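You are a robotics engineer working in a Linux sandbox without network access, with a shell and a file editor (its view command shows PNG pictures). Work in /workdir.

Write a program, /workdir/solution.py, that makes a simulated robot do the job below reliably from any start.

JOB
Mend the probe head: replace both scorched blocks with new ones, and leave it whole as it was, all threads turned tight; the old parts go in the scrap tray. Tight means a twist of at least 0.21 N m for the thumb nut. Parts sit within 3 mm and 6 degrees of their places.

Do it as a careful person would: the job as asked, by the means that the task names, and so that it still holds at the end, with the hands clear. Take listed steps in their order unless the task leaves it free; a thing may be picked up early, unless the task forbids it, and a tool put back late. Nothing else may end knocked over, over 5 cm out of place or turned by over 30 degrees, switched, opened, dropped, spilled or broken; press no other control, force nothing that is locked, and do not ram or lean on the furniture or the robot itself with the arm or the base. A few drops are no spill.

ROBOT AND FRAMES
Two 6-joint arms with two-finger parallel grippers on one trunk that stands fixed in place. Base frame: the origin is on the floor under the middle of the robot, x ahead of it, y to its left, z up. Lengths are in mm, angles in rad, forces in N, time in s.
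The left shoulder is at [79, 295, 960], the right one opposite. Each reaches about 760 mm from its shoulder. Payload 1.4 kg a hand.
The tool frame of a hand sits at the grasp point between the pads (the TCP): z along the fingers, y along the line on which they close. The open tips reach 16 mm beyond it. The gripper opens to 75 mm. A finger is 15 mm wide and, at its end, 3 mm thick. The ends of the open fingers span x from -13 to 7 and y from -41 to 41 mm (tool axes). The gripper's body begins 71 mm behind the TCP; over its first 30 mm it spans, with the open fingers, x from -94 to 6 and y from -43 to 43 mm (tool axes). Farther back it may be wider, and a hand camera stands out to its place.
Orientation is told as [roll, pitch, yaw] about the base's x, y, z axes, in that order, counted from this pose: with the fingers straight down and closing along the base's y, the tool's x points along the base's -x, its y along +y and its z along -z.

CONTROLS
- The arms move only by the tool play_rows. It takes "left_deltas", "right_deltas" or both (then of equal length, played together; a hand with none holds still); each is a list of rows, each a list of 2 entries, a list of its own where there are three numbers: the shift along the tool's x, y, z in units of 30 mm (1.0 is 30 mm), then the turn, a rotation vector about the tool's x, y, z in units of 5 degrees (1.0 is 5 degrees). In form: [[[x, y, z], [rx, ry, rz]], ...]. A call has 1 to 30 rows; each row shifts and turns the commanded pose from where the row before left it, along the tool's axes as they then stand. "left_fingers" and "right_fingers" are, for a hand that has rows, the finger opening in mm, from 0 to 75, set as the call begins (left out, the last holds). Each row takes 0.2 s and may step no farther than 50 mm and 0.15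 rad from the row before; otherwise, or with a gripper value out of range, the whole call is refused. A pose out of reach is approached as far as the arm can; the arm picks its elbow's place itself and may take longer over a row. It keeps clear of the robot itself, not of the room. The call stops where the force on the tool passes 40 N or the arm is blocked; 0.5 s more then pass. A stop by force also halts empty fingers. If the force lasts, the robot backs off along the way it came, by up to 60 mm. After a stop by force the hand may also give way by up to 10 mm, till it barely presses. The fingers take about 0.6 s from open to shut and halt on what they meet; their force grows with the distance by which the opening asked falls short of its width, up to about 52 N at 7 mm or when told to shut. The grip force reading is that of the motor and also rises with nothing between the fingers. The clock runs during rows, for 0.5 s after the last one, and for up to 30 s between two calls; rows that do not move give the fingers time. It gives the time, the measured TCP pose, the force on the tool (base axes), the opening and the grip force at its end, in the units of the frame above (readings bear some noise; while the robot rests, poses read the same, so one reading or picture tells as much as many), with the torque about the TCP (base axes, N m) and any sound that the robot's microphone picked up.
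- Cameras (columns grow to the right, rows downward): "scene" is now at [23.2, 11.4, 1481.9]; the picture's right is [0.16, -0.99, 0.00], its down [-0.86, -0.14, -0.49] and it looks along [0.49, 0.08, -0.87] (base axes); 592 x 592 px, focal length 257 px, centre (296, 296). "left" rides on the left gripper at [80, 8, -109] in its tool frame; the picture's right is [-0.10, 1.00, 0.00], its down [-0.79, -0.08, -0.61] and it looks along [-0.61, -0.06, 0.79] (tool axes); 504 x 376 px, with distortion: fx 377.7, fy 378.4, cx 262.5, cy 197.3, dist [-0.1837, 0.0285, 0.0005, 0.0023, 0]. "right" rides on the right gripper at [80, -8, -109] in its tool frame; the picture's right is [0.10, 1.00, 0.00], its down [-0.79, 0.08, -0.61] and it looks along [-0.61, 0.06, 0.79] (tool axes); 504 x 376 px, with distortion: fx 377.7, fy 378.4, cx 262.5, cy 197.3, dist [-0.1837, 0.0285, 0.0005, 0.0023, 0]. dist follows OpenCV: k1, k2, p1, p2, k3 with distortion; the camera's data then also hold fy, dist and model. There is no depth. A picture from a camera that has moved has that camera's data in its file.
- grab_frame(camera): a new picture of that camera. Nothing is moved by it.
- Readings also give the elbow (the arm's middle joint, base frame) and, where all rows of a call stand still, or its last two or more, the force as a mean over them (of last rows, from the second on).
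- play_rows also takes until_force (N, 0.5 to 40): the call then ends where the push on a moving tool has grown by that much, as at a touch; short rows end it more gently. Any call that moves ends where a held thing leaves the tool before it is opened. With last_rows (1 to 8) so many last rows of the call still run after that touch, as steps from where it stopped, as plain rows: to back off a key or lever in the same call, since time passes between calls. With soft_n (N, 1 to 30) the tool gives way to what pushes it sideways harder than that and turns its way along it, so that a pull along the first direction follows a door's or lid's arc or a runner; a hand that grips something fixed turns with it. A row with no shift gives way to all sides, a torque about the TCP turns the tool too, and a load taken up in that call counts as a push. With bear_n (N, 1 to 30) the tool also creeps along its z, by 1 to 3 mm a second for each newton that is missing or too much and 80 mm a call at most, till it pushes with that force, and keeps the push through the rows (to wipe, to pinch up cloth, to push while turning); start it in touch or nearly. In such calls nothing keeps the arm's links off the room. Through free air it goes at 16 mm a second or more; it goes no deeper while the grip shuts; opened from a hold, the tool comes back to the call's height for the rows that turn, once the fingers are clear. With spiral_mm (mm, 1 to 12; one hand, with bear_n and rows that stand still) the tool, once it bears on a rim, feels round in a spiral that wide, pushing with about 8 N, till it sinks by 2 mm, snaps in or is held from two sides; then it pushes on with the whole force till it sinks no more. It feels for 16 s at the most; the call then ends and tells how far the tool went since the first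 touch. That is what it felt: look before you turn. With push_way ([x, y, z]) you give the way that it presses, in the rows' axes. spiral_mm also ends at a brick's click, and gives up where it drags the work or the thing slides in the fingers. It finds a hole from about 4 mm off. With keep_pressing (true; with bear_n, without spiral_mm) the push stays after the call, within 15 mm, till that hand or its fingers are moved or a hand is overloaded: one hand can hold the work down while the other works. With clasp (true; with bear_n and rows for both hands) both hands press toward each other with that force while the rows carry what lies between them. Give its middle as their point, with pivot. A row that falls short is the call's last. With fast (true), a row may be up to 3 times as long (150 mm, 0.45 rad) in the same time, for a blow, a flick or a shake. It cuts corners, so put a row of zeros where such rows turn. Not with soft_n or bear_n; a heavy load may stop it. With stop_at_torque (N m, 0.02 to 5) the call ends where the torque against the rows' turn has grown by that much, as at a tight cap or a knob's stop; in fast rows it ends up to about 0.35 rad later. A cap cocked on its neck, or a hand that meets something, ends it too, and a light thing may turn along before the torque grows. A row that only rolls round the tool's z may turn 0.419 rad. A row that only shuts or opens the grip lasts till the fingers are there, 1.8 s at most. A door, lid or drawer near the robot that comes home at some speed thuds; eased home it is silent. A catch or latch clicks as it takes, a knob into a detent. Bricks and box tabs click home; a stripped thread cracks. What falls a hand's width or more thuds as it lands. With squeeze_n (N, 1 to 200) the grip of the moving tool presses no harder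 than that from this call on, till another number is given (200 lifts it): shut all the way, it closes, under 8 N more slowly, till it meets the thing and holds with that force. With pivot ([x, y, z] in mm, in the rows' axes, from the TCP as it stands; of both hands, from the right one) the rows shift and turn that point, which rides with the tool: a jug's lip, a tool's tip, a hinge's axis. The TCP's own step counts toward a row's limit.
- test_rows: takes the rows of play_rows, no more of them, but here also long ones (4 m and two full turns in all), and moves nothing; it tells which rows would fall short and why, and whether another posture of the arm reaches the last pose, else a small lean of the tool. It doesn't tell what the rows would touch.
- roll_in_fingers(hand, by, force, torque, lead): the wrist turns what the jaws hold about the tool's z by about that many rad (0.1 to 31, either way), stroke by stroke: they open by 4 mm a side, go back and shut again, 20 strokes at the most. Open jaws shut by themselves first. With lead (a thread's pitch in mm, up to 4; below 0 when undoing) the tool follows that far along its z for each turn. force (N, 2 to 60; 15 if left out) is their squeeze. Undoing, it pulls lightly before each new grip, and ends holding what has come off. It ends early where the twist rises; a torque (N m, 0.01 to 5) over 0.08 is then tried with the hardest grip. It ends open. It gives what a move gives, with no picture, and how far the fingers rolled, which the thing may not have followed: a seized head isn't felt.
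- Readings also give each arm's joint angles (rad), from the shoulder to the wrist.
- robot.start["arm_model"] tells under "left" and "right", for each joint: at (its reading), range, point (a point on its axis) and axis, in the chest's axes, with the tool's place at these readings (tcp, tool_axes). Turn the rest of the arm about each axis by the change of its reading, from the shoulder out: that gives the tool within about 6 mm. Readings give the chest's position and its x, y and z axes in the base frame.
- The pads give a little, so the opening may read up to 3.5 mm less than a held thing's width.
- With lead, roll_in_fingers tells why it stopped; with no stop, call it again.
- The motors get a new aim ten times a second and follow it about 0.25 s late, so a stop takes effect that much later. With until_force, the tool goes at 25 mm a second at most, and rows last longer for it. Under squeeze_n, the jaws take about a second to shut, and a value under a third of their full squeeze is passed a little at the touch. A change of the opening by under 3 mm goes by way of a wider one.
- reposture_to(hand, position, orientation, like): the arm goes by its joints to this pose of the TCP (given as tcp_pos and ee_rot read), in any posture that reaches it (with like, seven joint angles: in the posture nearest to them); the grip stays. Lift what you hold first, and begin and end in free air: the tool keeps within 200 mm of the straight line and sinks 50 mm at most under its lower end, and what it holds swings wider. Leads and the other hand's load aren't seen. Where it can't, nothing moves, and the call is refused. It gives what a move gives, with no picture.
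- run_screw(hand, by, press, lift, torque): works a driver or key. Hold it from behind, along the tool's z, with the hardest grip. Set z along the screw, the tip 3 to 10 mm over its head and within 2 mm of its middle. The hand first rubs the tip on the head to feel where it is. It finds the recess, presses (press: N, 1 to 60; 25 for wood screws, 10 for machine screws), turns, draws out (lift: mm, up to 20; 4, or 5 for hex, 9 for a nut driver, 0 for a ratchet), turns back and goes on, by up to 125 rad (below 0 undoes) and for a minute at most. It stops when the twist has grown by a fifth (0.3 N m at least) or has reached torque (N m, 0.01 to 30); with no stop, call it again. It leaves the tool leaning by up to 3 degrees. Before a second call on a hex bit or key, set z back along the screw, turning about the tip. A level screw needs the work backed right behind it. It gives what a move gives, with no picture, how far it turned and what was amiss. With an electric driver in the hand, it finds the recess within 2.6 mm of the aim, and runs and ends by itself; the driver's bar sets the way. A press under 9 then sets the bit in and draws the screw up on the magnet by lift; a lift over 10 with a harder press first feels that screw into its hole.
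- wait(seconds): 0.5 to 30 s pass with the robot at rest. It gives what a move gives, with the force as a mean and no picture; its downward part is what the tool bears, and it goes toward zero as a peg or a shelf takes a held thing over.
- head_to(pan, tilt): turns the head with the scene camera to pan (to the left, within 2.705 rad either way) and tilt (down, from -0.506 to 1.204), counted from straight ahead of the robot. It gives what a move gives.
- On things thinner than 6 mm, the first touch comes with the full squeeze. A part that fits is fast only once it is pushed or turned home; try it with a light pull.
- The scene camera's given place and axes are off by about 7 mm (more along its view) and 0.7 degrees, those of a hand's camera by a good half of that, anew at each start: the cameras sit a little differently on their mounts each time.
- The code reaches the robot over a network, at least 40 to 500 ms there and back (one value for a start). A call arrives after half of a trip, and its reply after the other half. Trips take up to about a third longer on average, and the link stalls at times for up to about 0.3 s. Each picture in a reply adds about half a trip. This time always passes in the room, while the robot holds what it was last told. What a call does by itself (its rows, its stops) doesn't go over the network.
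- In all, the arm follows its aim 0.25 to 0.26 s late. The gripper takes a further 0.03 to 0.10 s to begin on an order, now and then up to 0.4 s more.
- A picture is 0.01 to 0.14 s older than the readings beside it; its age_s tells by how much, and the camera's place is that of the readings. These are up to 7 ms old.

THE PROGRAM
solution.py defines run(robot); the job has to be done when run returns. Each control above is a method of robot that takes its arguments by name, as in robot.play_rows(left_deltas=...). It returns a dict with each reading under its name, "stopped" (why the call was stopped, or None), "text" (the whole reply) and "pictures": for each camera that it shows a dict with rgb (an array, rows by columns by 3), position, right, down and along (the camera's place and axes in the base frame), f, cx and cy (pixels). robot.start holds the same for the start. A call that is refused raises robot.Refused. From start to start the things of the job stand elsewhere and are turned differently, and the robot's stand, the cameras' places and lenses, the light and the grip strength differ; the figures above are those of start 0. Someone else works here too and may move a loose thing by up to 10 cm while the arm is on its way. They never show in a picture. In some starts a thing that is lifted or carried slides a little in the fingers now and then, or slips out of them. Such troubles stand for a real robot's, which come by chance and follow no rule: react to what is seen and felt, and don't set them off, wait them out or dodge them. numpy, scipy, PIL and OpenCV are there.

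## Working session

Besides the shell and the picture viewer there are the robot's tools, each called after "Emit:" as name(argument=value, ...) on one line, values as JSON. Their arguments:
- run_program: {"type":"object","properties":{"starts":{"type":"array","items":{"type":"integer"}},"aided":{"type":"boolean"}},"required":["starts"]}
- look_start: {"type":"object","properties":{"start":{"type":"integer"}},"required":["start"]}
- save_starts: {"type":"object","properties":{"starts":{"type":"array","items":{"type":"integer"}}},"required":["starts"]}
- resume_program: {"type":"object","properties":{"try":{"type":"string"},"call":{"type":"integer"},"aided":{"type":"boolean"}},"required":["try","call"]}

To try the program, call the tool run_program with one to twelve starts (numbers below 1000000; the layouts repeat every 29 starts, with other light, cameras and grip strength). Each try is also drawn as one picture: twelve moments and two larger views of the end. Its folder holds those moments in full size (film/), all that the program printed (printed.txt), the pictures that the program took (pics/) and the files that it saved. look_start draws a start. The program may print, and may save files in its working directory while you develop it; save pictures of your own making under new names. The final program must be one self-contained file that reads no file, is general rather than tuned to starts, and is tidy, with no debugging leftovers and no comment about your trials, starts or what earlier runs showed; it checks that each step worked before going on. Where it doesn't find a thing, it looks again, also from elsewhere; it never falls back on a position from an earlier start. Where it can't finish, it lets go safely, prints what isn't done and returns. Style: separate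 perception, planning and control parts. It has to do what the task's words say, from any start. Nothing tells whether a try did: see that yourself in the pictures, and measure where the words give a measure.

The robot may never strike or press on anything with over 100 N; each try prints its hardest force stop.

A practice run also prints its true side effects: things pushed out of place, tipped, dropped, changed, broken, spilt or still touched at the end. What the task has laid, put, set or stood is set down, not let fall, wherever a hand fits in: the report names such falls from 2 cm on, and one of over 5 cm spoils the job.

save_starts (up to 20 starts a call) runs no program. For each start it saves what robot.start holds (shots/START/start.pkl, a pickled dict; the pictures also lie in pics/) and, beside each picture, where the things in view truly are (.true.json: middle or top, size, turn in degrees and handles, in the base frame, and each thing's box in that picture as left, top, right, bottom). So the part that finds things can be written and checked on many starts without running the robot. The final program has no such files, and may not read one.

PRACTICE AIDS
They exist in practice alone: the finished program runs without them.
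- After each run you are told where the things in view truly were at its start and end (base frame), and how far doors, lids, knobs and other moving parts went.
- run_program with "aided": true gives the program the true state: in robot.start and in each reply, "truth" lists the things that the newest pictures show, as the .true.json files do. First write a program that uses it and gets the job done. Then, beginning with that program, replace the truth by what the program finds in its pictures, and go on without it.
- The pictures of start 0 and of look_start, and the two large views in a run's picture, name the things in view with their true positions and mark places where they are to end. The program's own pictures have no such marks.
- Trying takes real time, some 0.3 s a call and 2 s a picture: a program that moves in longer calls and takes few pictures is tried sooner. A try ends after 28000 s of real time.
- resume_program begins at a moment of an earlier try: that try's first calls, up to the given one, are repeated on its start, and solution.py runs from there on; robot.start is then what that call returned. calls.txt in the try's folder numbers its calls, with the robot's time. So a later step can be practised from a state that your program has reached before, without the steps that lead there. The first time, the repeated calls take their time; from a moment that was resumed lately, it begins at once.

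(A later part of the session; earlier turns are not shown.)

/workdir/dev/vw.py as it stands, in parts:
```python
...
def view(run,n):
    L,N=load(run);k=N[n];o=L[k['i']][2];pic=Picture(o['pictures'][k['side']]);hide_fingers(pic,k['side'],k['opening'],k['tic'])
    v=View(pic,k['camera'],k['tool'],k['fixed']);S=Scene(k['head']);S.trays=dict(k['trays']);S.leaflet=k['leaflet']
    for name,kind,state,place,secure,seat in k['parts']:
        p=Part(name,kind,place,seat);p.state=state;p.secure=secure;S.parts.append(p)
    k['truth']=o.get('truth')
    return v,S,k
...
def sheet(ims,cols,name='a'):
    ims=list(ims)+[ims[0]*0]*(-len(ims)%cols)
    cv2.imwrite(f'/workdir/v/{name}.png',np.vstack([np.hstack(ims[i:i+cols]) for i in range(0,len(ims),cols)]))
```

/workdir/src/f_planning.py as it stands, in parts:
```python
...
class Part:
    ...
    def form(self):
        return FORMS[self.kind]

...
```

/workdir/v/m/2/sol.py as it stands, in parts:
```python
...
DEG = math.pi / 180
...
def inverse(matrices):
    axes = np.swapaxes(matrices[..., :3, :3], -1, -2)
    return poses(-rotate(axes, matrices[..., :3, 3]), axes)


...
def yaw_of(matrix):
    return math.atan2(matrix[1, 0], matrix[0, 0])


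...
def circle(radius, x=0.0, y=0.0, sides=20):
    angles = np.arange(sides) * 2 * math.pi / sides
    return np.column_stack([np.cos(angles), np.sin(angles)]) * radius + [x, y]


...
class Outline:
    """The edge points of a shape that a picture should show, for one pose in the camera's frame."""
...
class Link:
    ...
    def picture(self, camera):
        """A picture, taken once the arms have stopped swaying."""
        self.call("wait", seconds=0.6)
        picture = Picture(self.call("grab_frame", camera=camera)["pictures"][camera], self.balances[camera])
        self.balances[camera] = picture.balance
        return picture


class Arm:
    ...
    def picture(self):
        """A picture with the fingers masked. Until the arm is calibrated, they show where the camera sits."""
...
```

View /workdir/runs/018_start2/film.png

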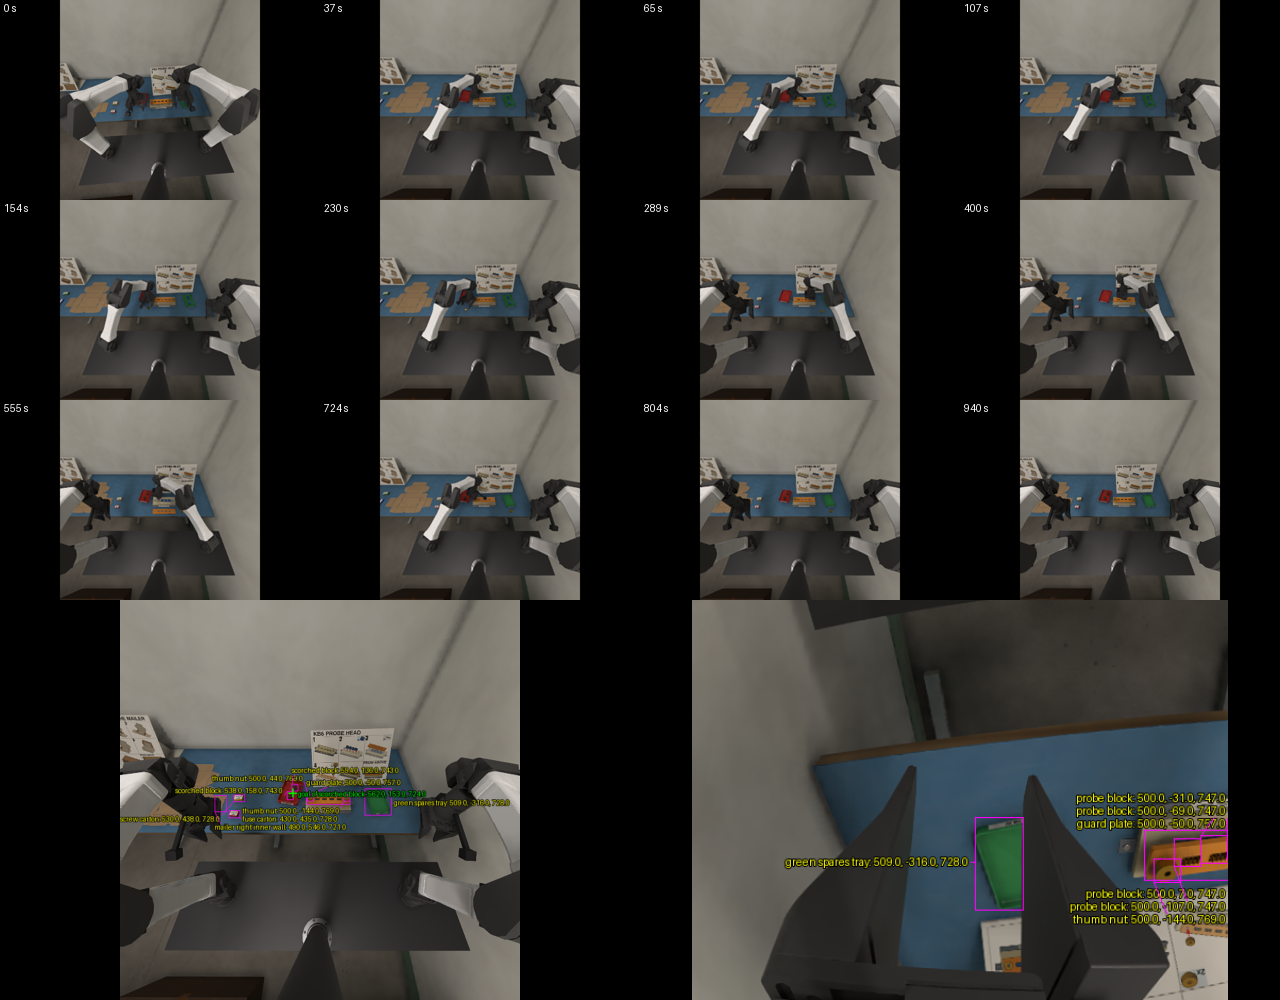

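```bash
cd /workdir; cat dev/vw.py; dev/tv 017_start16 190 275
```

```text
"""rebuild views of a run from its notes"""
from dl import *
_C={}
def load(run):
    if run not in _C:
        _C.clear();d=run if run.startswith('/') else f'/workdir/runs/{run}'
        _C[run]=(pickle.load(open(d+'/log.pkl','rb')),pickle.load(open(d+'/notes.pkl','rb')))
    return _C[run]
def view(run,n):
    L,N=load(run);k=N[n];o=L[k['i']][2];pic=Picture(o['pictures'][k['side']]);hide_fingers(pic,k['side'],k['opening'],k['tic'])
    v=View(pic,k['camera'],k['tool'],k['fixed']);S=Scene(k['head']);S.trays=dict(k['trays']);S.leaflet=k['leaflet']
    for name,kind,state,place,secure,seat in k['parts']:
        p=Part(name,kind,place,seat);p.state=state;p.secure=secure;S.parts.append(p)
    k['truth']=o.get('truth')
    return v,S,k
def crop(v,items,centre,half=60,scale=4,text='',gamma=.65,mask=False):
    pic=v.picture;c=v.pixels(np.array([centre]))[0][0];x0,y0=(np.rint(c)-half).astype(int)
    im=(255*(np.clip(pic.rgb[...,::-1],0,255)/255)**gamma).astype(np.uint8)
    if mask: im[pic.hidden]=im[pic.hidden]//2+np.uint8([60,0,60])
    im=cv2.warpAffine(im,np.array([[scale,0,(.5-x0)*scale-.5],[0,scale,(.5-y0)*scale-.5]],float),(2*half*scale,)*2,flags=cv2.INTER_CUBIC)
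    for shape,place,col in items:
        for p in Outline(pic,shape,inverse(v.camera)@place).pixels:
            cv2.circle(im,(int(((p[0]-x0+.5)*scale-.5)*16),int(((p[1]-y0+.5)*scale-.5)*16)),18,col,-1,cv2.LINE_AA,4)
    cv2.putText(im,text,(4,14),0,.5,(255,255,255),1,cv2.LINE_AA)
    return im
def sheet(ims,cols,name='a'):
    ims=list(ims)+[ims[0]*0]*(-len(ims)%cols)
    cv2.imwrite(f'/workdir/v/{name}.png',np.vstack([np.hstack(ims[i:i+cols]) for i in range(0,len(ims),cols)]))
[191] r let_go<put_down tcp [-236.3 -52.5 52.9] lag [2 -0.4 2.6] [0.1 -0.5 -0.2] F [0 0 -2] Tz 0.01 w 31.9 
[193] LOOK r make_sure_of<scrap fixed=True [-1.3 -1.9 -0.5] [0.02 0.06 -0.13] tilt 0
 tray red [-1.7 -1.4] 0.1
 see block from socket 3 True [3.8 -4.6 0] 0.6 dz -0.7
STEP find the spare blocks from call 193 t 366.5
[194] r travel<views_of f=75 tcp [157.7 24.8 94.5] lag [1.9 1 -1.9] [-0.2 -0.3 0.1] F [0 0 1] Tz -0.01 w 75.0 
[196] LOOK r views_of<views_round<find_spares fixed=False [-0.2 0.1 -0.1] [0 0 0] tilt 36
 tray green [13.6 -2.2] 0.2
STEP fit the spare block 1 from call 196 t 372.4
[197] r travel<pick f=50 tcp [206.7 102.5 64.9] lag [1.9 1.5 -0.2] [0 -0.2 0.5] F [-6 -1 2] Tz -0.03 w 50.0 
[199] LOOK r make_sure_of<pick<fetch<fit fixed=False [0.4 0 0.6] [0 0 0] tilt 50
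 tray green [-0.4 -1.2] -0.8
 see spare block 1 True [6.4 -1.7 0] -0.3 dz 1.1
[200] r move<take f=50 tcp [217.8 118.5 61.5] lag [-0.5 0.7 -1.9] [-0.2 0.4 0.2] F [1 0 0] Tz 0.01 w 50.0 
[201] r take<pick tcp [217.8 118.7 28.4] lag [-0.6 0.5 -0.5] [0 0 0.2] F [3 0 0] Tz 0.01 w 50.0 
[202] r settle<take tcp [217 117.6 26.6] lag [0.8 0.7 2.8] [-0.1 -0.1 0.1] F [2 1 -1] Tz -0.01 w 50.0 
[203] r settle<take tcp [217.8 118.6 28.6] lag [-0.5 0.6 3.5] [-0.1 0.1 0.2] F [0 1 -2] Tz 0.02 w 50.0 
[204] r set_fingers<take f=0 tcp [217.6 118.3 29.3] lag [-0.2 0.6 2.8] [0 0 0.2] F [0 0 1] Tz 0.0 w 35.6 
[205] r set_fingers<take f=50 tcp [218 119.3 31.3] lag [-1.2 0.2 0.8] [-0.1 0.2 0.2] F [-2 1 0] Tz -0.03 w 49.6 
TROUBLE the fingers closed to 36 mm, which is not the spare block 1
[206] r come_clear tcp [217.7 118.9 53.3] lag [-0.6 0.4 3] [0 0 0.2] F [-4 -2 0] Tz -0.01 w 49.6 
STEP fit the spare block 1 from call 206 t 387.1
[207] r travel<pick f=50 tcp [213 106.1 60.4] lag [1.3 1.9 4.2] [0.1 -0.4 0.4] F [5 1 -1] Tz -0.01 w 49.6 
[209] LOOK r make_sure_of<pick<fetch<fit fixed=False [0 0 -0.1] [0.07 0.03 0.09] tilt 50
 tray green [0.5 -0.1] -0.1
 see spare block 1 True [1.3 -0.5 0] -0.1 dz -0.8
[210] r move<take f=50 tcp [219.3 120.3 62] lag [-1.5 0.1 -2.5] [-0.2 0.4 0.1] F [-7 -1 1] Tz 0.01 w 49.6 
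[211] r settle<take tcp [220.3 119.9 61.8] lag [-2.9 1 -2.3] [-0.2 0.4 0.2] F [-2 -1 0] Tz -0.04 w 49.6 
[212] r settle<take tcp [216.8 117.6 57.8] lag [0 0.9 1.7] [0 -0.2 0] F [3 0 0] Tz 0.04 w 49.6 
[213] r take<pick tcp [216.7 118.1 32.6] lag [-0.3 0.4 -0.9] [0 -0.2 0] F [-6 -1 1] Tz -0.03 w 49.6 
[214] r settle<take tcp [218.1 119.4 32.5] lag [-0.9 0.2 -2.3] [0 0 0.2] F [-4 -1 2] Tz 0.02 w 49.6 
[215] r settle<take tcp [217.8 119.3 30.9] lag [-0.6 0.1 -2.1] [0 0 0.2] F [3 1 0] Tz -0.01 w 49.6 
[216] r set_fingers<take f=0 tcp [218.2 120 30.9] lag [-1.5 -0.2 -2] [-0.3 0.8 -0.1] F [1 1 1] Tz 0.01 w 35.3 
[217] r set_fingers<take f=50 tcp [217.9 120.3 31.6] lag [-1.5 -0.6 -2.8] [-0.2 0.6 0.1] F [-3 -1 0] Tz 0.01 w 49.3 
TROUBLE the fingers closed to 35 mm, which is not the spare block 1
[218] r come_clear tcp [217.9 119.7 54.7] lag [-1 0 1.9] [-0.1 0.2 0.1] F [6 2 -2] Tz 0.01 w 49.3 
STEP fit the spare block 1 from call 218 t 403.1
[219] r travel<pick f=50 tcp [214.5 107.8 61.8] lag [0.3 1.2 2.9] [0 -0.3 0.3] F [6 2 -2] Tz 0.01 w 49.3 
[221] LOOK r make_sure_of<pick<fetch<fit fixed=False [-0.2 -0.1 -0.4] [-0.02 0.05 0] tilt 50
 tray green [-0.1 0.2] 0.1
 see spare block 1 True [1.7 -0.9 0] 2.4 dz -0.3
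[222] r travel<pick f=46 tcp [211.9 106.4 67.6] lag [-0.8 1.7 -2] [0.2 0.5 -0.2] F [-6 -2 1] Tz 0.01 w 45.4 
[224] LOOK r make_sure_of<pick<fetch<fit fixed=False [0.4 0.3 0.2] [0.03 -0.11 0] tilt 47
 tray green [-1.3 0] 0.1
 see spare block 1 True [-0.9 1.3 0] -0.5 dz 1.2
[225] r travel<pick f=50 tcp [214.1 104.3 67.2] lag [-0.2 1.2 1.4] [-0.1 0.2 0.2] F [-5 -1 0] Tz -0.01 w 49.3 
[227] LOOK r make_sure_of<pick<fetch<fit fixed=False [0.8 0 1.2] [0.1 -0.21 0] tilt 46
 tray green [-0.3 -0.6] -0.5
 see spare block 1 True [0.7 -0.8 0] 0.7 dz -0.6
[228] r travel<pick f=46 tcp [209.9 107.8 67.5] lag [-0.4 -0.3 -2] [-0.1 -0.1 -0.4] F [0 -1 0] Tz 0.02 w 45.4 
[230] LOOK r make_sure_of<pick<fetch<fit fixed=False [-0.1 0 -0.1] [-0.03 0.11 0] tilt 46
 tray green [0.8 1.2] 0.6
 see spare block 1 True [-0.4 1.3 0] -0.7 dz 0.9
[231] r travel<pick f=50 tcp [212.7 104 65.4] lag [1.4 1 3.1] [0.2 -0.1 0.8] F [2 1 -1] Tz -0.03 w 49.3 
[233] LOOK r make_sure_of<pick<fetch<fit fixed=False [0 0 -0.1] [0 0 0] tilt 46
 tray green [-0.4 -1.4] -0.3
 see spare block 1 True [0.7 -1.1 0] 0.6 dz -1.2
[234] r travel<pick f=46 tcp [210.1 107.6 67.9] lag [-0.3 0.2 -2.2] [-0.1 0.4 -0.5] F [-3 -2 2] Tz 0.01 w 45.4 
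[236] LOOK r make_sure_of<pick<fetch<fit fixed=False [0.1 0.3 -2] [0.02 0.13 -0.13] tilt 46
 tray green [-0.3 2.1] 0.5
 see spare block 1 True [-1 2.1 0] -0.6 dz 1.0
[237] r travel<pick f=50 tcp [214.7 110.7 67.2] lag [-0.8 0.7 -2.5] [-0.1 0.1 0.3] F [0 0 1] Tz -0.03 w 49.3 
[239] LOOK r make_sure_of<pick<fetch<fit fixed=False [-0.1 -0.1 -0.2] [0 0 0] tilt 50
 tray green [0.5 -1] -0.5
 see spare block 1 True [0.5 -2.5 0] 0.2 dz 0.4
TROUBLE no grip on the spare block 1 could be settled on
[240] r come_clear tcp [215 111 89.2] lag [-1.1 0.6 3.1] [-0.1 0 0.3] F [0 0 -1] Tz 0.0 w 49.3 
STEP fit the spare block 1 from call 240 t 434.4
[241] r travel<pick f=46 tcp [209.1 108.1 66.3] lag [-0.4 -1.1 -0.7] [0.1 -0.1 -0.5] F [-5 -2 2] Tz 0.04 w 45.4 
[243] LOOK r make_sure_of<pick<fetch<fit fixed=False [0 0.1 0.2] [0 0 0] tilt 46
 tray green [-0.1 1.1] 0.4
 see spare block 1 True [-0.2 2.5 0] 0.1 dz -0.2
[244] r travel<pick f=50 tcp [214.2 111.3 64.9] lag [-0.6 -0.3 -0.3] [-0.1 -0.2 0.5] F [0 0 1] Tz 0.01 w 49.3 
[246] LOOK r make_sure_of<pick<fetch<fit fixed=False [0 -0.2 -0.4] [0.04 0.02 -0.07] tilt 50
 tray green [0.7 0] -0.2
 see spare block 1 True [0.5 -1.6 0] -0.5 dz 0.4
[247] r move<take f=50 tcp [215.9 113.8 57.3] lag [2.2 -0.1 2.8] [-0.2 -0.3 0] F [1 0 0] Tz 0.0 w 49.3 
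[248] r settle<take tcp [218 116.6 60.2] lag [0.3 -0.6 -0.1] [-0.3 0.1 0] F [4 1 -2] Tz 0.02 w 49.3 
[249] r take<pick tcp [217 116.5 35] lag [1.1 -1.3 -1.6] [-0.2 0 -0.1] F [-2 -1 1] Tz 0.02 w 49.3 
[250] r settle<take tcp [219 118.9 34.5] lag [-2.1 -1.6 -1.6] [-0.3 0.5 0] F [-2 -1 1] Tz -0.01 w 49.3 
[251] r settle<take tcp [218 117.7 37.1] lag [-3.3 -2.5 -4.1] [-0.4 1 -0.1] F [-5 0 1] Tz 0.01 w 49.3 
[252] r set_fingers<take f=0 tcp [216.8 114 30.9] lag [0.3 -0.7 1.9] [-0.1 -0.2 0] F [2 1 -1] Tz -0.01 w 29.6 
[253] r take<pick tcp [216.8 113.8 47.2] lag [0.4 -0.5 3.7] [-0.1 -0.1 0] F [2 0 -2] Tz 0.01 w 29.5 load [222.5 128.5 20.3] 
[254] r travel<put_down tcp [149.3 -119.9 44.4] lag [0 -0.1 0.5] [-0.3 -0.4 -0.3] F [1 0 0] Tz 0.0 w 28.6 load [164.7 -119.9 17.4] 
[256] LOOK r look_with_load<put_down<set_aside<fetch fixed=False [-0.1 0 0] [0 0 0] tilt 45
 hold None 
```

```bash
cd /workdir/dev; cat > a_tmp.py <<'E'
from vw import *
ims=[]
for n in (196,199,246,256):
    v,S,k=view('017_start16',n)
    items=[(p.form.shape,p.place,(0,255,255)) for p in S.parts if p.kind=='new' and p.state=='loose']
    im=(255*(np.clip(v.picture.rgb[...,::-1],0,255)/255)**.7).astype(np.uint8).copy()
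    for shape,place,col in items:
        for p in Outline(v.picture,shape,inverse(v.camera)@place).pixels: cv2.circle(im,(int(p[0]),int(p[1])),1,col,-1)
    ims.append(im)
    print(n,[(p.name,p.place[:3,3].round(1),round(yaw_of(p.place)/DEG)) for p in S.parts if 'spare' in p.name],[(t['name'],t.get('middle'),t.get('turn')) for t in k['truth'] if 'probe' in t['name']][:2] if k['truth'] else None)
sheet(ims,2)
E
python a_tmp.py; cd ..; dev/tv 017_start16 275 330
```

```text
196 [] [('probe block', None, None), ('probe block', None, None)]
199 [('spare block 1', array([705.3, -87.8, 724. ]), 88), ('spare block 2', array([ 726.2, -157.8,  724. ]), -98)] [('probe block', None, None), ('probe block', None, None)]
246 [('spare block 1', array([714.2, -88.1, 724. ]), 90), ('spare block 2', array([ 726.2, -157.8,  724. ]), -98)] [('probe block', None, None), ('probe block', None, None)]
256 [('spare block 1', array([714.7, -89.8, 724. ]), 90), ('spare block 2', array([ 726.2, -157.8,  724. ]), -98)] [('probe block', None, None), ('probe block', None, None)]
 hold None 
[257] r move<put_down tcp [148.1 -120 34.3] lag [0.9 -0.8 -0.4] [-0.3 -0.4 -0.3] F [-1 0 1] Tz 0.04 w 28.6 load [163.5 -120 7.3] 
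[258] r sink<put_down tcp [148.4 -119.5 26.1] lag [0.4 -1 0.4] [-0.2 -0.5 -0.3] F [0 0 1] Tz 0.02 w 28.6 load [163.8 -119.5 -0.9] 
[259] r sink<put_down tcp [149.4 -120.5 25.4] lag [0.4 0.4 -1.4] [0 -0.3 -0.2] F [-1 0 4] Tz 0.02 w 28.6 load [164.9 -120.6 -1.5] 
[260] r sink<put_down tcp [150.3 -120.7 24.9] lag [-0.1 1.2 -3.4] [0.6 0.1 -0.1] F [-3 1 6] Tz 0.01 w 28.6 load [166.2 -120.9 -1.9] 
[261] r let_go<put_down tcp [150.3 -120.2 25.5] lag [-0.5 0.9 -1] [0.6 0.2 0] F [0 1 2] Tz -0.01 w 28.6 
[262] r set_fingers<let_go f=38 tcp [149.8 -121.4 24.6] lag [0.7 1.4 -0.1] [0.6 0.2 0] F [-1 0 0] Tz -0.01 w 37.6 
[263] r let_go<put_down tcp [149.6 -120.4 52.4] lag [0 0.6 2.1] [0.6 0.3 -0.1] F [0 0 -2] Tz -0.03 w 37.6 
[264] r travel<pick f=36 tcp [166.9 -122.4 65.6] lag [-0.2 0.9 -1.1] [0.4 0.1 0.2] F [-5 -1 0] Tz 0.0 w 35.6 
[266] LOOK r make_sure_of<pick<fetch<fit fixed=True [1.3 0.9 0.2] [-0.42 -0.38 0.22] tilt 1
 see spare block 1 True [6.4 -7.3 0] -13.1 dz -1.1
[267] r travel<pick f=36 tcp [176.5 -123.1 65.6] lag [-0.3 1.1 -1] [0.2 0.5 -0.4] F [-2 0 1] Tz 0.0 w 35.6 
[269] LOOK r make_sure_of<pick<fetch<fit fixed=True [0.4 0.7 -1.1] [-0.11 0.35 0.14] tilt 0
 see spare block 1 True [0.4 1.4 0] -0.1 dz -0.3
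[270] r move<take f=36 tcp [176.1 -121.5 58.4] lag [-0.8 1 -0.9] [0.2 0.3 -0.4] F [2 0 0] Tz 0.07 w 35.6 
[271] r take<pick tcp [174.6 -121.2 28.1] lag [0.1 -0.4 -0.9] [0.2 0.2 -0.1] F [-2 0 0] Tz -0.02 w 35.6 
[272] r set_fingers<take f=0 tcp [174.9 -119.8 27.6] lag [-1.1 -1.2 -0.4] [0.2 0.2 -0.2] F [0 0 1] Tz 0.01 w 22.9 
[273] r take<pick tcp [175.1 -119.7 43.3] lag [-1.3 -1 1.8] [0.2 0.3 -0.2] F [5 0 -1] Tz -0.03 w 22.9 load [175.1 -120.1 15.7] 
[274] r travel<align tcp [-55.3 0.1 74.9] lag [-1 0.8 0.7] [0 0 -0.2] F [-3 -2 0] Tz 0.03 w 22.9 load [-55.7 0.2 47.3] 
[276] LOOK r look_with_load<align<fit<fit_spare fixed=True [1.3 0.3 0.3] [-0.19 0.23 -0.19] tilt 0
 hold (array([-1.2, 0 , 0.8]), array([-0.1, 0 , 0])) 
[277] r settle<align tcp [-56.9 -0.7 72.4] lag [0 1.2 3.2] [0.2 -0.2 -0.3] F [3 2 -1] Tz 0.01 w 22.9 load [-56.2 -0.9 44] 
[278] r align<fit tcp [-56.8 0.4 51.5] lag [-0.8 0.3 -0.9] [0 0 -0.3] F [-1 0 1] Tz 0.02 w 22.9 load [-56 0.3 23.2] 
[279] r settle<align tcp [-57.9 0 47.8] lag [-0.4 0 -0.1] [0 0 -0.3] F [-1 0 1] Tz 0.02 w 22.9 load [-57.2 -0.1 19.5] 
[281] LOOK r look_with_load<align<fit<fit_spare fixed=True [-0.4 -0.1 0.2] [-0.22 0.07 -0.06] tilt 1
 hold (array([-1.3, 0 , 1.1]), array([0 , 0.1, 0])) 
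[282] r settle<align tcp [-58.2 -2.1 45.2] lag [1 1.1 2.9] [0.2 0 0] F [4 2 -1] Tz 0.01 w 22.9 load [-57.2 -2.2 16.5] 
[283] r settle<align tcp [-57.9 -1.1 46.2] lag [1.2 1.5 3.7] [0.2 0 -0.1] F [0 1 -1] Tz 0.0 w 22.9 load [-57 -1.1 17.5] 
[284] r sink<feel_in tcp [-58.3 -0.6 45.7] lag [1.1 0.9 1.7] [0.1 0.1 -0.1] F [0 -1 0] Tz -0.02 w 22.9 load [-57.3 -0.6 17] 
[285] r sink<feel_in tcp [-57.7 -0.2 45.5] lag [0.4 1 -0.6] [0 0.2 0] F [-1 -1 1] Tz 0.0 w 22.9 load [-56.7 -0.1 16.8] 
[286] r sink<feel_in tcp [-58.2 1 43.6] lag [-0.1 -0.2 -1.2] [0.1 0.2 0] F [-4 -2 0] Tz 0.01 w 22.9 load [-57.2 1.1 14.9] 
[287] r sink<feel_in tcp [-57.9 0.3 41.5] lag [0.2 0.5 -1.6] [0.1 0.1 -0.1] F [2 0 1] Tz 0.01 w 22.9 load [-56.9 0.3 12.8] 
[288] r sink<feel_in tcp [-58.3 0.3 39.6] lag [0.5 0.2 -2.2] [0.2 0 -0.1] F [0 -2 1] Tz 0.0 w 22.9 load [-57.3 0.3 10.9] 
[289] r sink<feel_in tcp [-58.2 0.1 37.3] lag [0.6 0.4 -2.4] [0.1 0.1 -0.1] F [1 0 2] Tz 0.01 w 22.9 load [-57.2 0.1 8.6] 
[290] r sink<feel_in tcp [-58.3 -0.1 36.2] lag [0.8 0.5 -3.8] [0.2 0.1 -0.1] F [2 -1 7] Tz 0.05 w 22.9 load [-57.2 -0.2 7.5] 
[291] r sink<feel_in tcp [-58.3 -0.3 35.9] lag [0.9 0.6 -6] [0.2 0 -0.1] F [1 0 9] Tz 0.03 w 22.9 load [-57.3 -0.3 7.2] 
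[292] r let_go<fit tcp [-58.4 -0.1 36.2] lag [0.9 0.4 -3.3] [0.2 0 -0.1] F [0 -2 6] Tz 0.0 w 22.9 
[293] r set_fingers<let_go f=32 tcp [-58.7 0.8 33] lag [0.5 -0.5 -0.2] [0.2 0 -0.1] F [0 -1 0] Tz -0.03 w 31.9 
[294] r let_go<fit tcp [-59.1 1.3 59.8] lag [0.2 -0.9 3] [0.2 0 -0.2] F [1 0 -1] Tz 0.0 w 31.9 
[296] LOOK r check_seat<fit<fit_spare fixed=True [0 0.2 -0.9] [-0.05 0.05 0.01] tilt 0
 seat rise 0.3
STEP fit the spare block 2 from call 296 t 506.4
[297] r travel<pick f=42 tcp [261.9 75 65] lag [1.9 0.3 -0.3] [-0.2 -0.2 0.1] F [-3 -1 1] Tz 0.0 w 41.9 
[299] LOOK r make_sure_of<pick<fetch<fit fixed=False [0 0.1 0] [0 0 0] tilt 50
 tray green [-5.3 -0.2] 0.4
 see spare block 2 True [3.8 0.3 0] 1.2 dz 0.9
[300] r move<take f=42 tcp [273.9 85.5 60.5] lag [1 -0.1 -1] [-0.2 0.2 0.7] F [-3 -1 2] Tz 0.0 w 41.9 
[301] r take<pick tcp [274.4 84.3 29.9] lag [1.5 1 -1.1] [-0.1 0.1 0.6] F [3 2 0] Tz -0.04 w 41.9 
[302] r set_fingers<take f=0 tcp [274.7 85.8 29.8] lag [0.2 0.1 -1] [-0.1 0.2 0.3] F [1 0 1] Tz 0.01 w 29.2 
[303] r take<pick tcp [273.8 85.4 44.2] lag [1.1 -0.2 2.7] [-0.1 0.1 0.2] F [2 1 -2] Tz 0.01 w 29.2 load [280.7 90.9 18.3] 
[304] r travel<put_down tcp [164.3 -130.2 43] lag [1.4 0.6 0.9] [0 -0.2 0.5] F [0 0 1] Tz 0.01 w 29.2 load [164.4 -121.5 17.1] 
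[306] LOOK r look_with_load<put_down<set_aside<fetch fixed=True [-0.7 0.6 1.7] [-0.46 0.04 0.06] tilt 50
 hold (array([-2.9, 0 , -2.3]), array([0 , 0.2, 0])) 
[307] r move<put_down tcp [164.4 -129 29.1] lag [0.5 -0.3 0] [0.5 -0.3 0.4] F [0 -1 1] Tz -0.05 w 29.2 load [164.6 -120.3 6.9] 
[308] r sink<put_down tcp [163.1 -128.5 23.7] lag [1 -1.7 -1.5] [-0.1 -0.3 0] F [-3 0 5] Tz -0.03 w 29.2 load [163 -119.6 1.6] 
[309] r sink<put_down tcp [162.7 -127.6 23] lag [0.6 -2.6 -3.2] [-0.6 0.1 -0.2] F [-5 -2 8] Tz -0.03 w 29.2 load [162.6 -118.5 0.9] 
```

View /workdir/v/a.png

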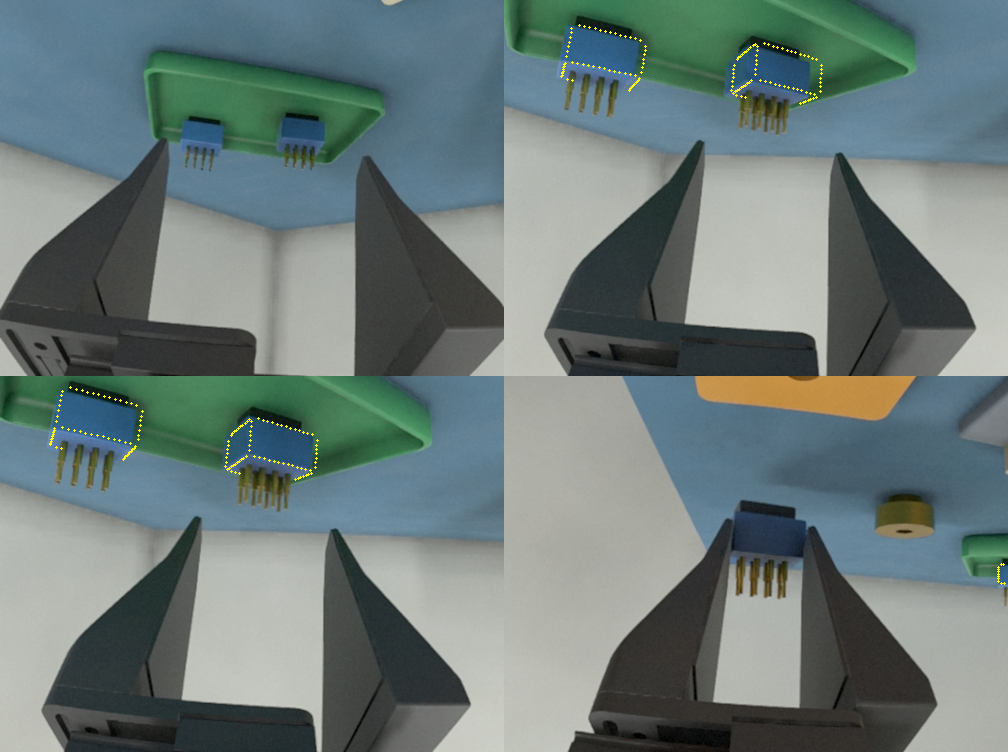

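```bash
cd /workdir; dev/tv 017_start34 140 250 | cut -c1-170
```

```text
[144] r take<pick tcp [-0.8 1 72.6] lag [-1 -0.7 2.5] [0.4 -0.2 0.2] F [4 2 -3] Tz 0.02 w 51.3 load [-0.1 0.9 54.7] 
[145] r travel<put_down tcp [-2.6 -119.8 37] lag [1.2 -1.5 -1.2] [0.2 -0.4 0.8] F [0 1 -1] Tz 0.03 w 51.3 load [-2 -119.9 19.1] 
[147] LOOK r look_with_load<put_down<set_aside<move_aside fixed=True [-3.3 0 5.6] [0.26 0.42 0.32] tilt 1
 hold (array([0.5, 0.1, -1.4]), array([-0.4, 0 , -0.2])) 
[148] r move<put_down tcp [-1.7 -120.7 23.6] lag [1.6 -0.5 -0.1] [0.1 -0.1 0.3] F [-1 -1 -1] Tz 0.0 w 51.3 load [-1.5 -120.8 7.1] 
[149] r sink<put_down tcp [-2.8 -120.6 20.4] lag [2.3 -1.4 -4.1] [0 -0.5 0.2] F [-3 -3 9] Tz -0.02 w 51.3 load [-2.7 -120.7 3.9] 
[150] r sink<put_down tcp [-3.3 -120.9 19.9] lag [2.8 -1.5 -6.1] [-0.1 -0.5 0.2] F [-1 -4 16] Tz -0.06 w 51.3 load [-3.2 -121 3.4] 
[151] r sink<put_down tcp [-3 -121.1 19.5] lag [2.8 -1.1 -8.3] [-0.1 -0.9 0.2] F [-2 -5 22] Tz -0.11 w 51.3 load [-2.9 -121.3 3] 
[152] r let_go<put_down tcp [-2.8 -121 20] lag [2.6 -1.1 -5.8] [0 -0.8 0.2] F [-1 -2 17] Tz -0.06 w 51.3 
[153] r set_fingers<let_go f=60 tcp [-2.8 -121.7 22] lag [3.1 -0.6 -7.8] [0 -1 0] F [-1 -2 0] Tz 0.04 w 60.2 
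[154] r let_go<put_down tcp [-1.3 -120.5 42.5] lag [0.9 -0.4 1.8] [-0.1 -0.5 0.3] F [0 0 -1] Tz -0.04 w 60.2 
STEP find the scorched blocks from call 154 t 329.7
[155] r travel<views_of f=75 tcp [3 -1.2 109.2] lag [-0.7 1.2 0.6] [0.2 0.4 -0.1] F [-2 -1 -1] Tz 0.05 w 75.1 
[157] LOOK r views_of<sort_blocks fixed=True [0.6 0 0.1] [-0.06 -0.15 0.17] tilt 12
STEP scrap the block from socket 1 from call 157 t 333.3
[158] r travel<pick f=36 tcp [-63 1.2 74.3] lag [-0.3 -1.4 -1.3] [-0.5 -0.4 0.7] F [-1 -2 -1] Tz -0.02 w 35.9 
[160] LOOK r make_sure_of<pick<fetch<scrap fixed=True [0.6 0.4 -0.7] [-0.26 0.14 -0.41] tilt 9
[161] r move<take f=36 tcp [-61.2 -1.9 65] lag [2.3 0.3 1.1] [-0.1 -0.6 0.5] F [3 2 -1] Tz 0.02 w 35.9 
[162] r settle<take tcp [-60.2 0.1 66] lag [1.9 -0.2 0.1] [-0.2 -0.4 0.7] F [-2 -1 1] Tz -0.03 w 35.9 
[163] r take<pick tcp [-59.8 1.6 38.2] lag [0.6 -1.1 -1.3] [-0.4 -0.3 0.7] F [1 0 1] Tz -0.04 w 35.9 
[164] r settle<take tcp [-59.8 1.6 38.2] lag [0.6 -1.1 -2] [-0.4 -0.3 0.7] F [0 0 0] Tz 0.0 w 35.9 
[165] r settle<take tcp [-59.4 1.4 36.7] lag [0.5 -0.7 -1.2] [-0.3 -0.3 0.7] F [-1 0 0] Tz 0.01 w 35.9 
[166] r set_fingers<take f=0 tcp [-59.6 0.7 36.5] lag [1.1 -0.3 -1.1] [0.1 -0.7 0.4] F [-3 -2 1] Tz -0.06 w 23.0 
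[167] r take<pick tcp [-59.8 1.5 57.8] lag [0.6 -0.9 1.6] [-0.2 -0.4 0.5] F [4 2 -1] Tz 0.01 w 23.0 load [-57.2 1.6 29.3] 
[168] r travel<put_down tcp [-230.3 -49.2 67.8] lag [-1.2 0.1 0.8] [0.2 -0.2 0.7] F [1 3 0] Tz -0.03 w 23.0 load [-232.2 -47.6 39.2] 
[170] LOOK r look_with_load<put_down<scrap fixed=False [0 -1 -0.6] [-0.11 0 0] tilt 9
 hold (array([-1.5, -0.2, -0.2]), array([-0.2, -0.5, 0])) 
 tray red [-0.6 6.8] 0.5
[171] r move<put_down tcp [-229.6 -49.3 41.7] lag [-1.8 -0.7 -2.6] [-0.2 -0.4 0.5] F [1 1 1] Tz -0.02 w 23.0 load [-232.5 -46.6 13.6] 
[172] r sink<put_down tcp [-230.5 -49.5 32.9] lag [-1 -1.2 -3.4] [-0.2 -0.4 0.4] F [2 2 6] Tz -0.03 w 23.0 load [-233.3 -46.8 4.8] 
[173] r sink<put_down tcp [-230.6 -49.6 32.4] lag [-0.8 -1.2 -5.4] [-0.1 -0.4 0.4] F [0 -4 6] Tz 0.01 w 23.0 load [-233.4 -46.9 4.3] 
[174] r sink<put_down tcp [-230.7 -49.4 31.8] lag [-0.8 -1.4 -7.3] [-0.1 -0.4 0.4] F [-1 -3 11] Tz 0.0 w 23.0 load [-233.5 -46.8 3.7] 
[175] r let_go<put_down tcp [-230.6 -49.5 32.6] lag [-0.9 -1.3 -5.1] [-0.2 -0.3 0.5] F [1 1 7] Tz -0.01 w 23.0 
[176] r set_fingers<let_go f=32 tcp [-230.5 -49.9 31.2] lag [-0.6 -0.9 -3.7] [-0.2 -0.3 0.5] F [-1 0 1] Tz 0.03 w 32.1 
[177] r let_go<put_down tcp [-231.8 -49.4 55.2] lag [-0.4 -2 2.3] [-0.1 -0.3 0.3] F [0 -1 -1] Tz -0.01 w 32.1 
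[179] LOOK r make_sure_of<scrap fixed=False [0.1 0.1 0.1] [0 0 0] tilt 9
 tray red [-0.2 0.3] -0.1
 see block from socket 1 True [0.5 1.2 0] -1.0 dz -2.5
STEP scrap the block from socket 3 from call 179 t 364.4
[180] r travel<pick f=36 tcp [34.6 -0.3 72.3] lag [-0.2 0.7 -0.7] [0.5 0.1 0.3] F [-1 0 1] Tz 0.03 w 35.9 
[182] LOOK r make_sure_of<pick<fetch<scrap fixed=True [1.5 -1.3 -0.3] [0.16 -0.13 -0.23] tilt 35
[183] r move<take f=36 tcp [26.7 -1 63.1] lag [0.1 1.3 2.4] [0.2 0 0.2] F [4 3 -1] Tz 0.03 w 35.9 
[184] r take<pick tcp [26.1 0.1 40.2] lag [-0.1 0.1 -1.7] [0.1 0.2 0] F [-2 -2 1] Tz 0.0 w 35.9 
[185] r settle<take tcp [25.8 -0.3 36.5] lag [0.4 0.1 -0.7] [0.2 0.2 -0.1] F [-3 -2 0] Tz 0.06 w 35.9 
[186] r set_fingers<take f=0 tcp [26.6 0.1 37] lag [-0.5 0.4 -1.2] [0.2 0 0.1] F [-6 -2 0] Tz -0.16 w 23.0 
[187] r take<pick tcp [26.3 -0.7 57.9] lag [0.2 0.8 1.9] [0.1 0 0] F [4 2 -1] Tz -0.01 w 23.0 load [18.7 -0.7 28.9] 
[188] r travel<put_down tcp [-268 -28.3 72.2] lag [-0.3 -0.3 -3.2] [-0.2 0.1 0] F [0 0 1] Tz 0.02 w 23.0 load [-275.3 -30.4 43.2] 
[190] LOOK r look_with_load<put_down<scrap fixed=False [-0.2 0 -0.1] [0 0 0] tilt 35
 hold (array([1 , 0.1, -2.7]), array([0.1, 0.4, 0])) 
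 tray red [4.6 -4.8] 0.1
TROUBLE there is no place to set the block from socket 3 down
[191] r come_clear tcp [-268.5 -27.4 94.8] lag [-0.8 -0.9 2.2] [0 -0.1 0] F [0 -1 -1] Tz 0.01 w 23.0 load [-273.5 -29 67.4] 
STEP set the block from socket 3 down from call 191 t 389.9
[192] r travel<put_down tcp [133.3 102.1 47] lag [1.6 -0.9 -1.7] [-0.1 -0.4 -0.2] F [1 -1 1] Tz 0.01 w 23.0 load [133 107.4 19.7] 
[194] LOOK r look_with_load<put_down<set_aside fixed=False [-0.1 0 -0.1] [-0.01 0.07 0.03] tilt 35
 hold (array([0.6, 0 , -1.9]), array([0 , 0.5, 0])) 
[195] r move<put_down tcp [133 100 35.2] lag [2.6 -0.3 -0.4] [-0.1 -0.3 -0.1] F [0 -1 1] Tz 0.03 w 23.0 load [132.9 106.3 7.4] 
[196] r sink<put_down tcp [133.8 100.7 28.6] lag [1.5 -0.2 -1.3] [0 -0.3 -0.1] F [-1 -1 0] Tz 0.01 w 23.0 load [133.8 106.9 0.9] 
[197] r sink<put_down tcp [133.2 100.9 26.7] lag [1.8 -0.8 -1.9] [-0.1 -0.3 -0.2] F [-2 -2 3] Tz 0.02 w 23.0 load [133.1 107.2 -1] 
[198] r sink<put_down tcp [132.8 101.1 25.9] lag [2 -1.2 -3.6] [-0.1 -0.3 -0.2] F [-4 -3 5] Tz 0.0 w 23.0 load [132.7 107.3 -1.8] 
[199] r sink<put_down tcp [133.2 101.4 25.4] lag [1.5 -1.1 -5.6] [0 -0.5 -0.1] F [-7 -3 9] Tz -0.03 w 23.0 load [133.1 107.5 -2.4] 
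[200] r let_go<put_down tcp [133.4 101.9 26] lag [1 -1.3 -3.2] [-0.1 -0.4 0] F [-5 -2 5] Tz 0.03 w 23.0 
[201] r set_fingers<let_go f=32 tcp [133.3 102.5 27.7] lag [0.6 -1.8 -4.9] [-0.1 -0.3 -0.1] F [0 0 0] Tz 0.02 w 31.9 
[202] r let_go<put_down tcp [133.6 101.3 48.8] lag [1.2 -0.7 4] [-0.1 -0.2 0.1] F [-2 -1 -1] Tz -0.03 w 31.9 
STEP scrap the block from socket 3 from call 202 t 405.9
[203] r travel<pick f=36 tcp [132 89.8 58.5] lag [1.3 -0.2 4.1] [0.5 -0.2 -0.1] F [4 2 -1] Tz 0.0 w 35.9 
[205] LOOK r make_sure_of<pick<fetch<scrap fixed=False [0 0 0.1] [0 0 0] tilt 40
 see block from socket 3 True [2.8 0.4 0] 0.3 dz 1.0
[206] r move<take f=36 tcp [135.3 103.5 58.8] lag [-1.3 -0.6 -1.9] [0.1 0.6 0.1] F [-3 -2 1] Tz -0.01 w 35.9 
[207] r take<pick tcp [135.3 102.1 27.3] lag [-0.2 0.2 -1.9] [0.3 0.2 0.3] F [-1 0 1] Tz -0.01 w 35.9 
[208] r set_fingers<take f=0 tcp [135.3 102.7 27.2] lag [-0.6 -0.2 -1.8] [0.2 0.2 0.2] F [0 0 2] Tz 0.02 w 23.0 
[209] r take<pick tcp [135.5 101.7 39.4] lag [-0.1 0.7 4] [0.1 0.1 0.3] F [-1 -1 -2] Tz 0.0 w 23.0 load [135.5 108.8 12.2] 
[210] r travel<put_down tcp [-211 -94.5 68.8] lag [-2.4 -1.5 -1.5] [0.5 0.2 0.2] F [0 0 1] Tz -0.03 w 23.0 load [-217.6 -96.7 41.5] 
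[212] LOOK r look_with_load<put_down<scrap fixed=False [0 -0.2 -0.1] [0 0 -0.06] tilt 41
 hold (array([2.1, 0 , -2.2]), array([-0.2, 0.3, 0.1])) 
 tray red [-6.2 2] -0.4
TROUBLE there is no place to set the block from socket 3 down
[213] r come_clear tcp [-211.1 -95.1 90.5] lag [-1.8 -0.6 3.1] [0.4 0.2 0.2] F [0 0 -1] Tz -0.01 w 23.0 load [-214.7 -96.4 63.5] 
STEP set the block from socket 3 down from call 213 t 427.1
[214] r travel<put_down tcp [75.2 116.1 46.7] lag [1.5 -1.1 -1.9] [-0.3 -0.2 -0.3] F [0 1 0] Tz -0.02 w 23.0 load [73 119.8 19.8] 
[216] LOOK r look_with_load<put_down<set_aside fixed=False [-0.1 0 -0.2] [0.01 0.04 0.04] tilt 42
 hold (array([1.6, -0.1, -1.4]), array([0 , 0.6, 0])) 
[217] r move<put_down tcp [76.2 115.3 34.2] lag [1.1 -0.9 -0.1] [0 -0.2 -0.1] F [-5 -3 1] Tz 0.04 w 23.0 load [73.5 119.7 7.1] 
[218] r sink<put_down tcp [76.8 115.6 26.6] lag [0.5 -0.7 0.4] [0.1 -0.4 -0.2] F [-4 -3 2] Tz 0.02 w 23.0 load [74.1 120 -0.5] 
[219] r sink<put_down tcp [76.8 115.7 26.2] lag [0.4 -0.8 -1.7] [0 -0.3 -0.1] F [-1 0 4] Tz -0.02 w 23.0 load [74.1 120.2 -0.9] 
[220] r sink<put_down tcp [75.5 116.6 26.1] lag [0.7 -2.4 -4.1] [-0.6 -0.4 0] F [1 -1 8] Tz -0.03 w 23.0 load [72.5 121.2 -1] 
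[221] r let_go<put_down tcp [75.4 117.1 26.5] lag [0.4 -2.8 -1.5] [-0.7 -0.3 -0.1] F [0 -1 4] Tz -0.01 w 23.0 
[222] r set_fingers<let_go f=32 tcp [76 115.6 23.2] lag [1 -1.3 1.8] [-0.3 -0.3 0.2] F [-2 -1 0] Tz -0.01 w 31.9 
[223] r let_go<put_down tcp [76.5 115.7 51.6] lag [0.5 -0.9 3.4] [-0.4 0 0.1] F [1 0 -2] Tz 0.04 w 31.9 
STEP scrap the block from socket 3 from call 223 t 441.3
[224] r travel<pick f=36 tcp [80.5 107.5 59.6] lag [-0.4 -1.2 2.9] [-0.6 -0.2 0.3] F [4 3 -1] Tz -0.03 w 35.9 
[226] LOOK r make_sure_of<pick<fetch<scrap fixed=False [-0.8 -0.3 -0.3] [-0.09 0.11 0.02] tilt 41
 see block from socket 3 True [2.7 1.4 0] 0.3 dz 0.6
[227] r move<take f=36 tcp [77.7 118.9 58] lag [-1.4 -0.6 -1.2] [-0.5 0.3 0.1] F [-6 -3 0] Tz 0.0 w 35.9 
[228] r settle<take tcp [77.1 117.3 55.8] lag [-0.7 -0.4 1] [-0.4 0.1 0.1] F [-4 -2 0] Tz -0.01 w 35.9 
[229] r take<pick tcp [76.9 116.9 29.7] lag [-0.2 -0.4 -1.4] [-0.3 0 0.1] F [1 0 2] Tz 0.02 w 35.9 
[230] r settle<take tcp [77.1 117 27.6] lag [-0.4 -0.4 -0.6] [-0.3 0 0.1] F [-2 0 2] Tz 0.02 w 35.9 
[231] r set_fingers<take f=0 tcp [76.9 116.9 27.6] lag [-0.2 -0.4 -0.6] [-0.4 -0.1 0.1] F [-2 -1 1] Tz 0.03 w 23.0 
[232] r take<pick tcp [76.6 116.6 40.1] lag [0.2 -0.4 4.9] [-0.3 -0.2 0] F [1 1 -1] Tz 0.06 w 23.0 load [72.5 123.5 12.5] 
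[233] r travel<put_down tcp [-216 -84.1 66] lag [-2.3 -0.8 1.7] [0.3 0.5 0.5] F [0 0 0] Tz -0.04 w 23.0 load [-223.4 -86.2 38.3] 
[235] LOOK r look_with_load<put_down<scrap fixed=False [0 -0.1 -0.3] [0 0 0] tilt 41
 hold (array([1.3, 0 , -2]), array([0 , 0.4, 0])) 
 tray red [1 -0.4] -0.2
[236] r move<put_down tcp [-217.7 -85.8 36.3] lag [-1.7 0.2 1.8] [0.2 0.5 0.1] F [1 0 0] Tz 0.02 w 23.0 load [-223.2 -87.4 9.3] 
[237] r sink<put_down tcp [-217.6 -86.1 32] lag [-1.5 0.5 0.7] [0.2 0.5 0.2] F [-1 -1 1] Tz 0.01 w 23.0 load [-223 -87.7 5] 
[238] r sink<put_down tcp [-217.9 -85.9 30.5] lag [-1.5 0.1 -0.3] [0.2 0.5 0.2] F [0 -1 3] Tz -0.03 w 23.0 load [-223.3 -87.4 3.5] 
[239] r sink<put_down tcp [-218.5 -86.1 30.2] lag [-0.9 -0.2 -2.5] [0 0.1 0.2] F [-1 -2 6] Tz 0.01 w 23.0 load [-224.1 -87.8 3.2] 
[240] r let_go<put_down tcp [-218.9 -85.8 31.1] lag [-0.9 -0.7 -0.4] [0 0.1 0.3] F [0 0 1] Tz 0.03 w 23.0 
[241] r set_fingers<let_go f=32 tcp [-219.2 -84 31.2] lag [-1.9 -2.2 -0.5] [-0.4 0.2 0.4] F [0 1 0] Tz 0.01 w 31.9 
[242] r let_go<put_down tcp [-219.8 -85.7 57] lag [-0.6 -1.2 3.5] [0 0.1 0.3] F [0 1 -1] Tz 0.03 w 31.9 
[244] LOOK r make_sure_of<scrap fixed=False [0 0.1 0.1] [0 0 0] tilt 42
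```

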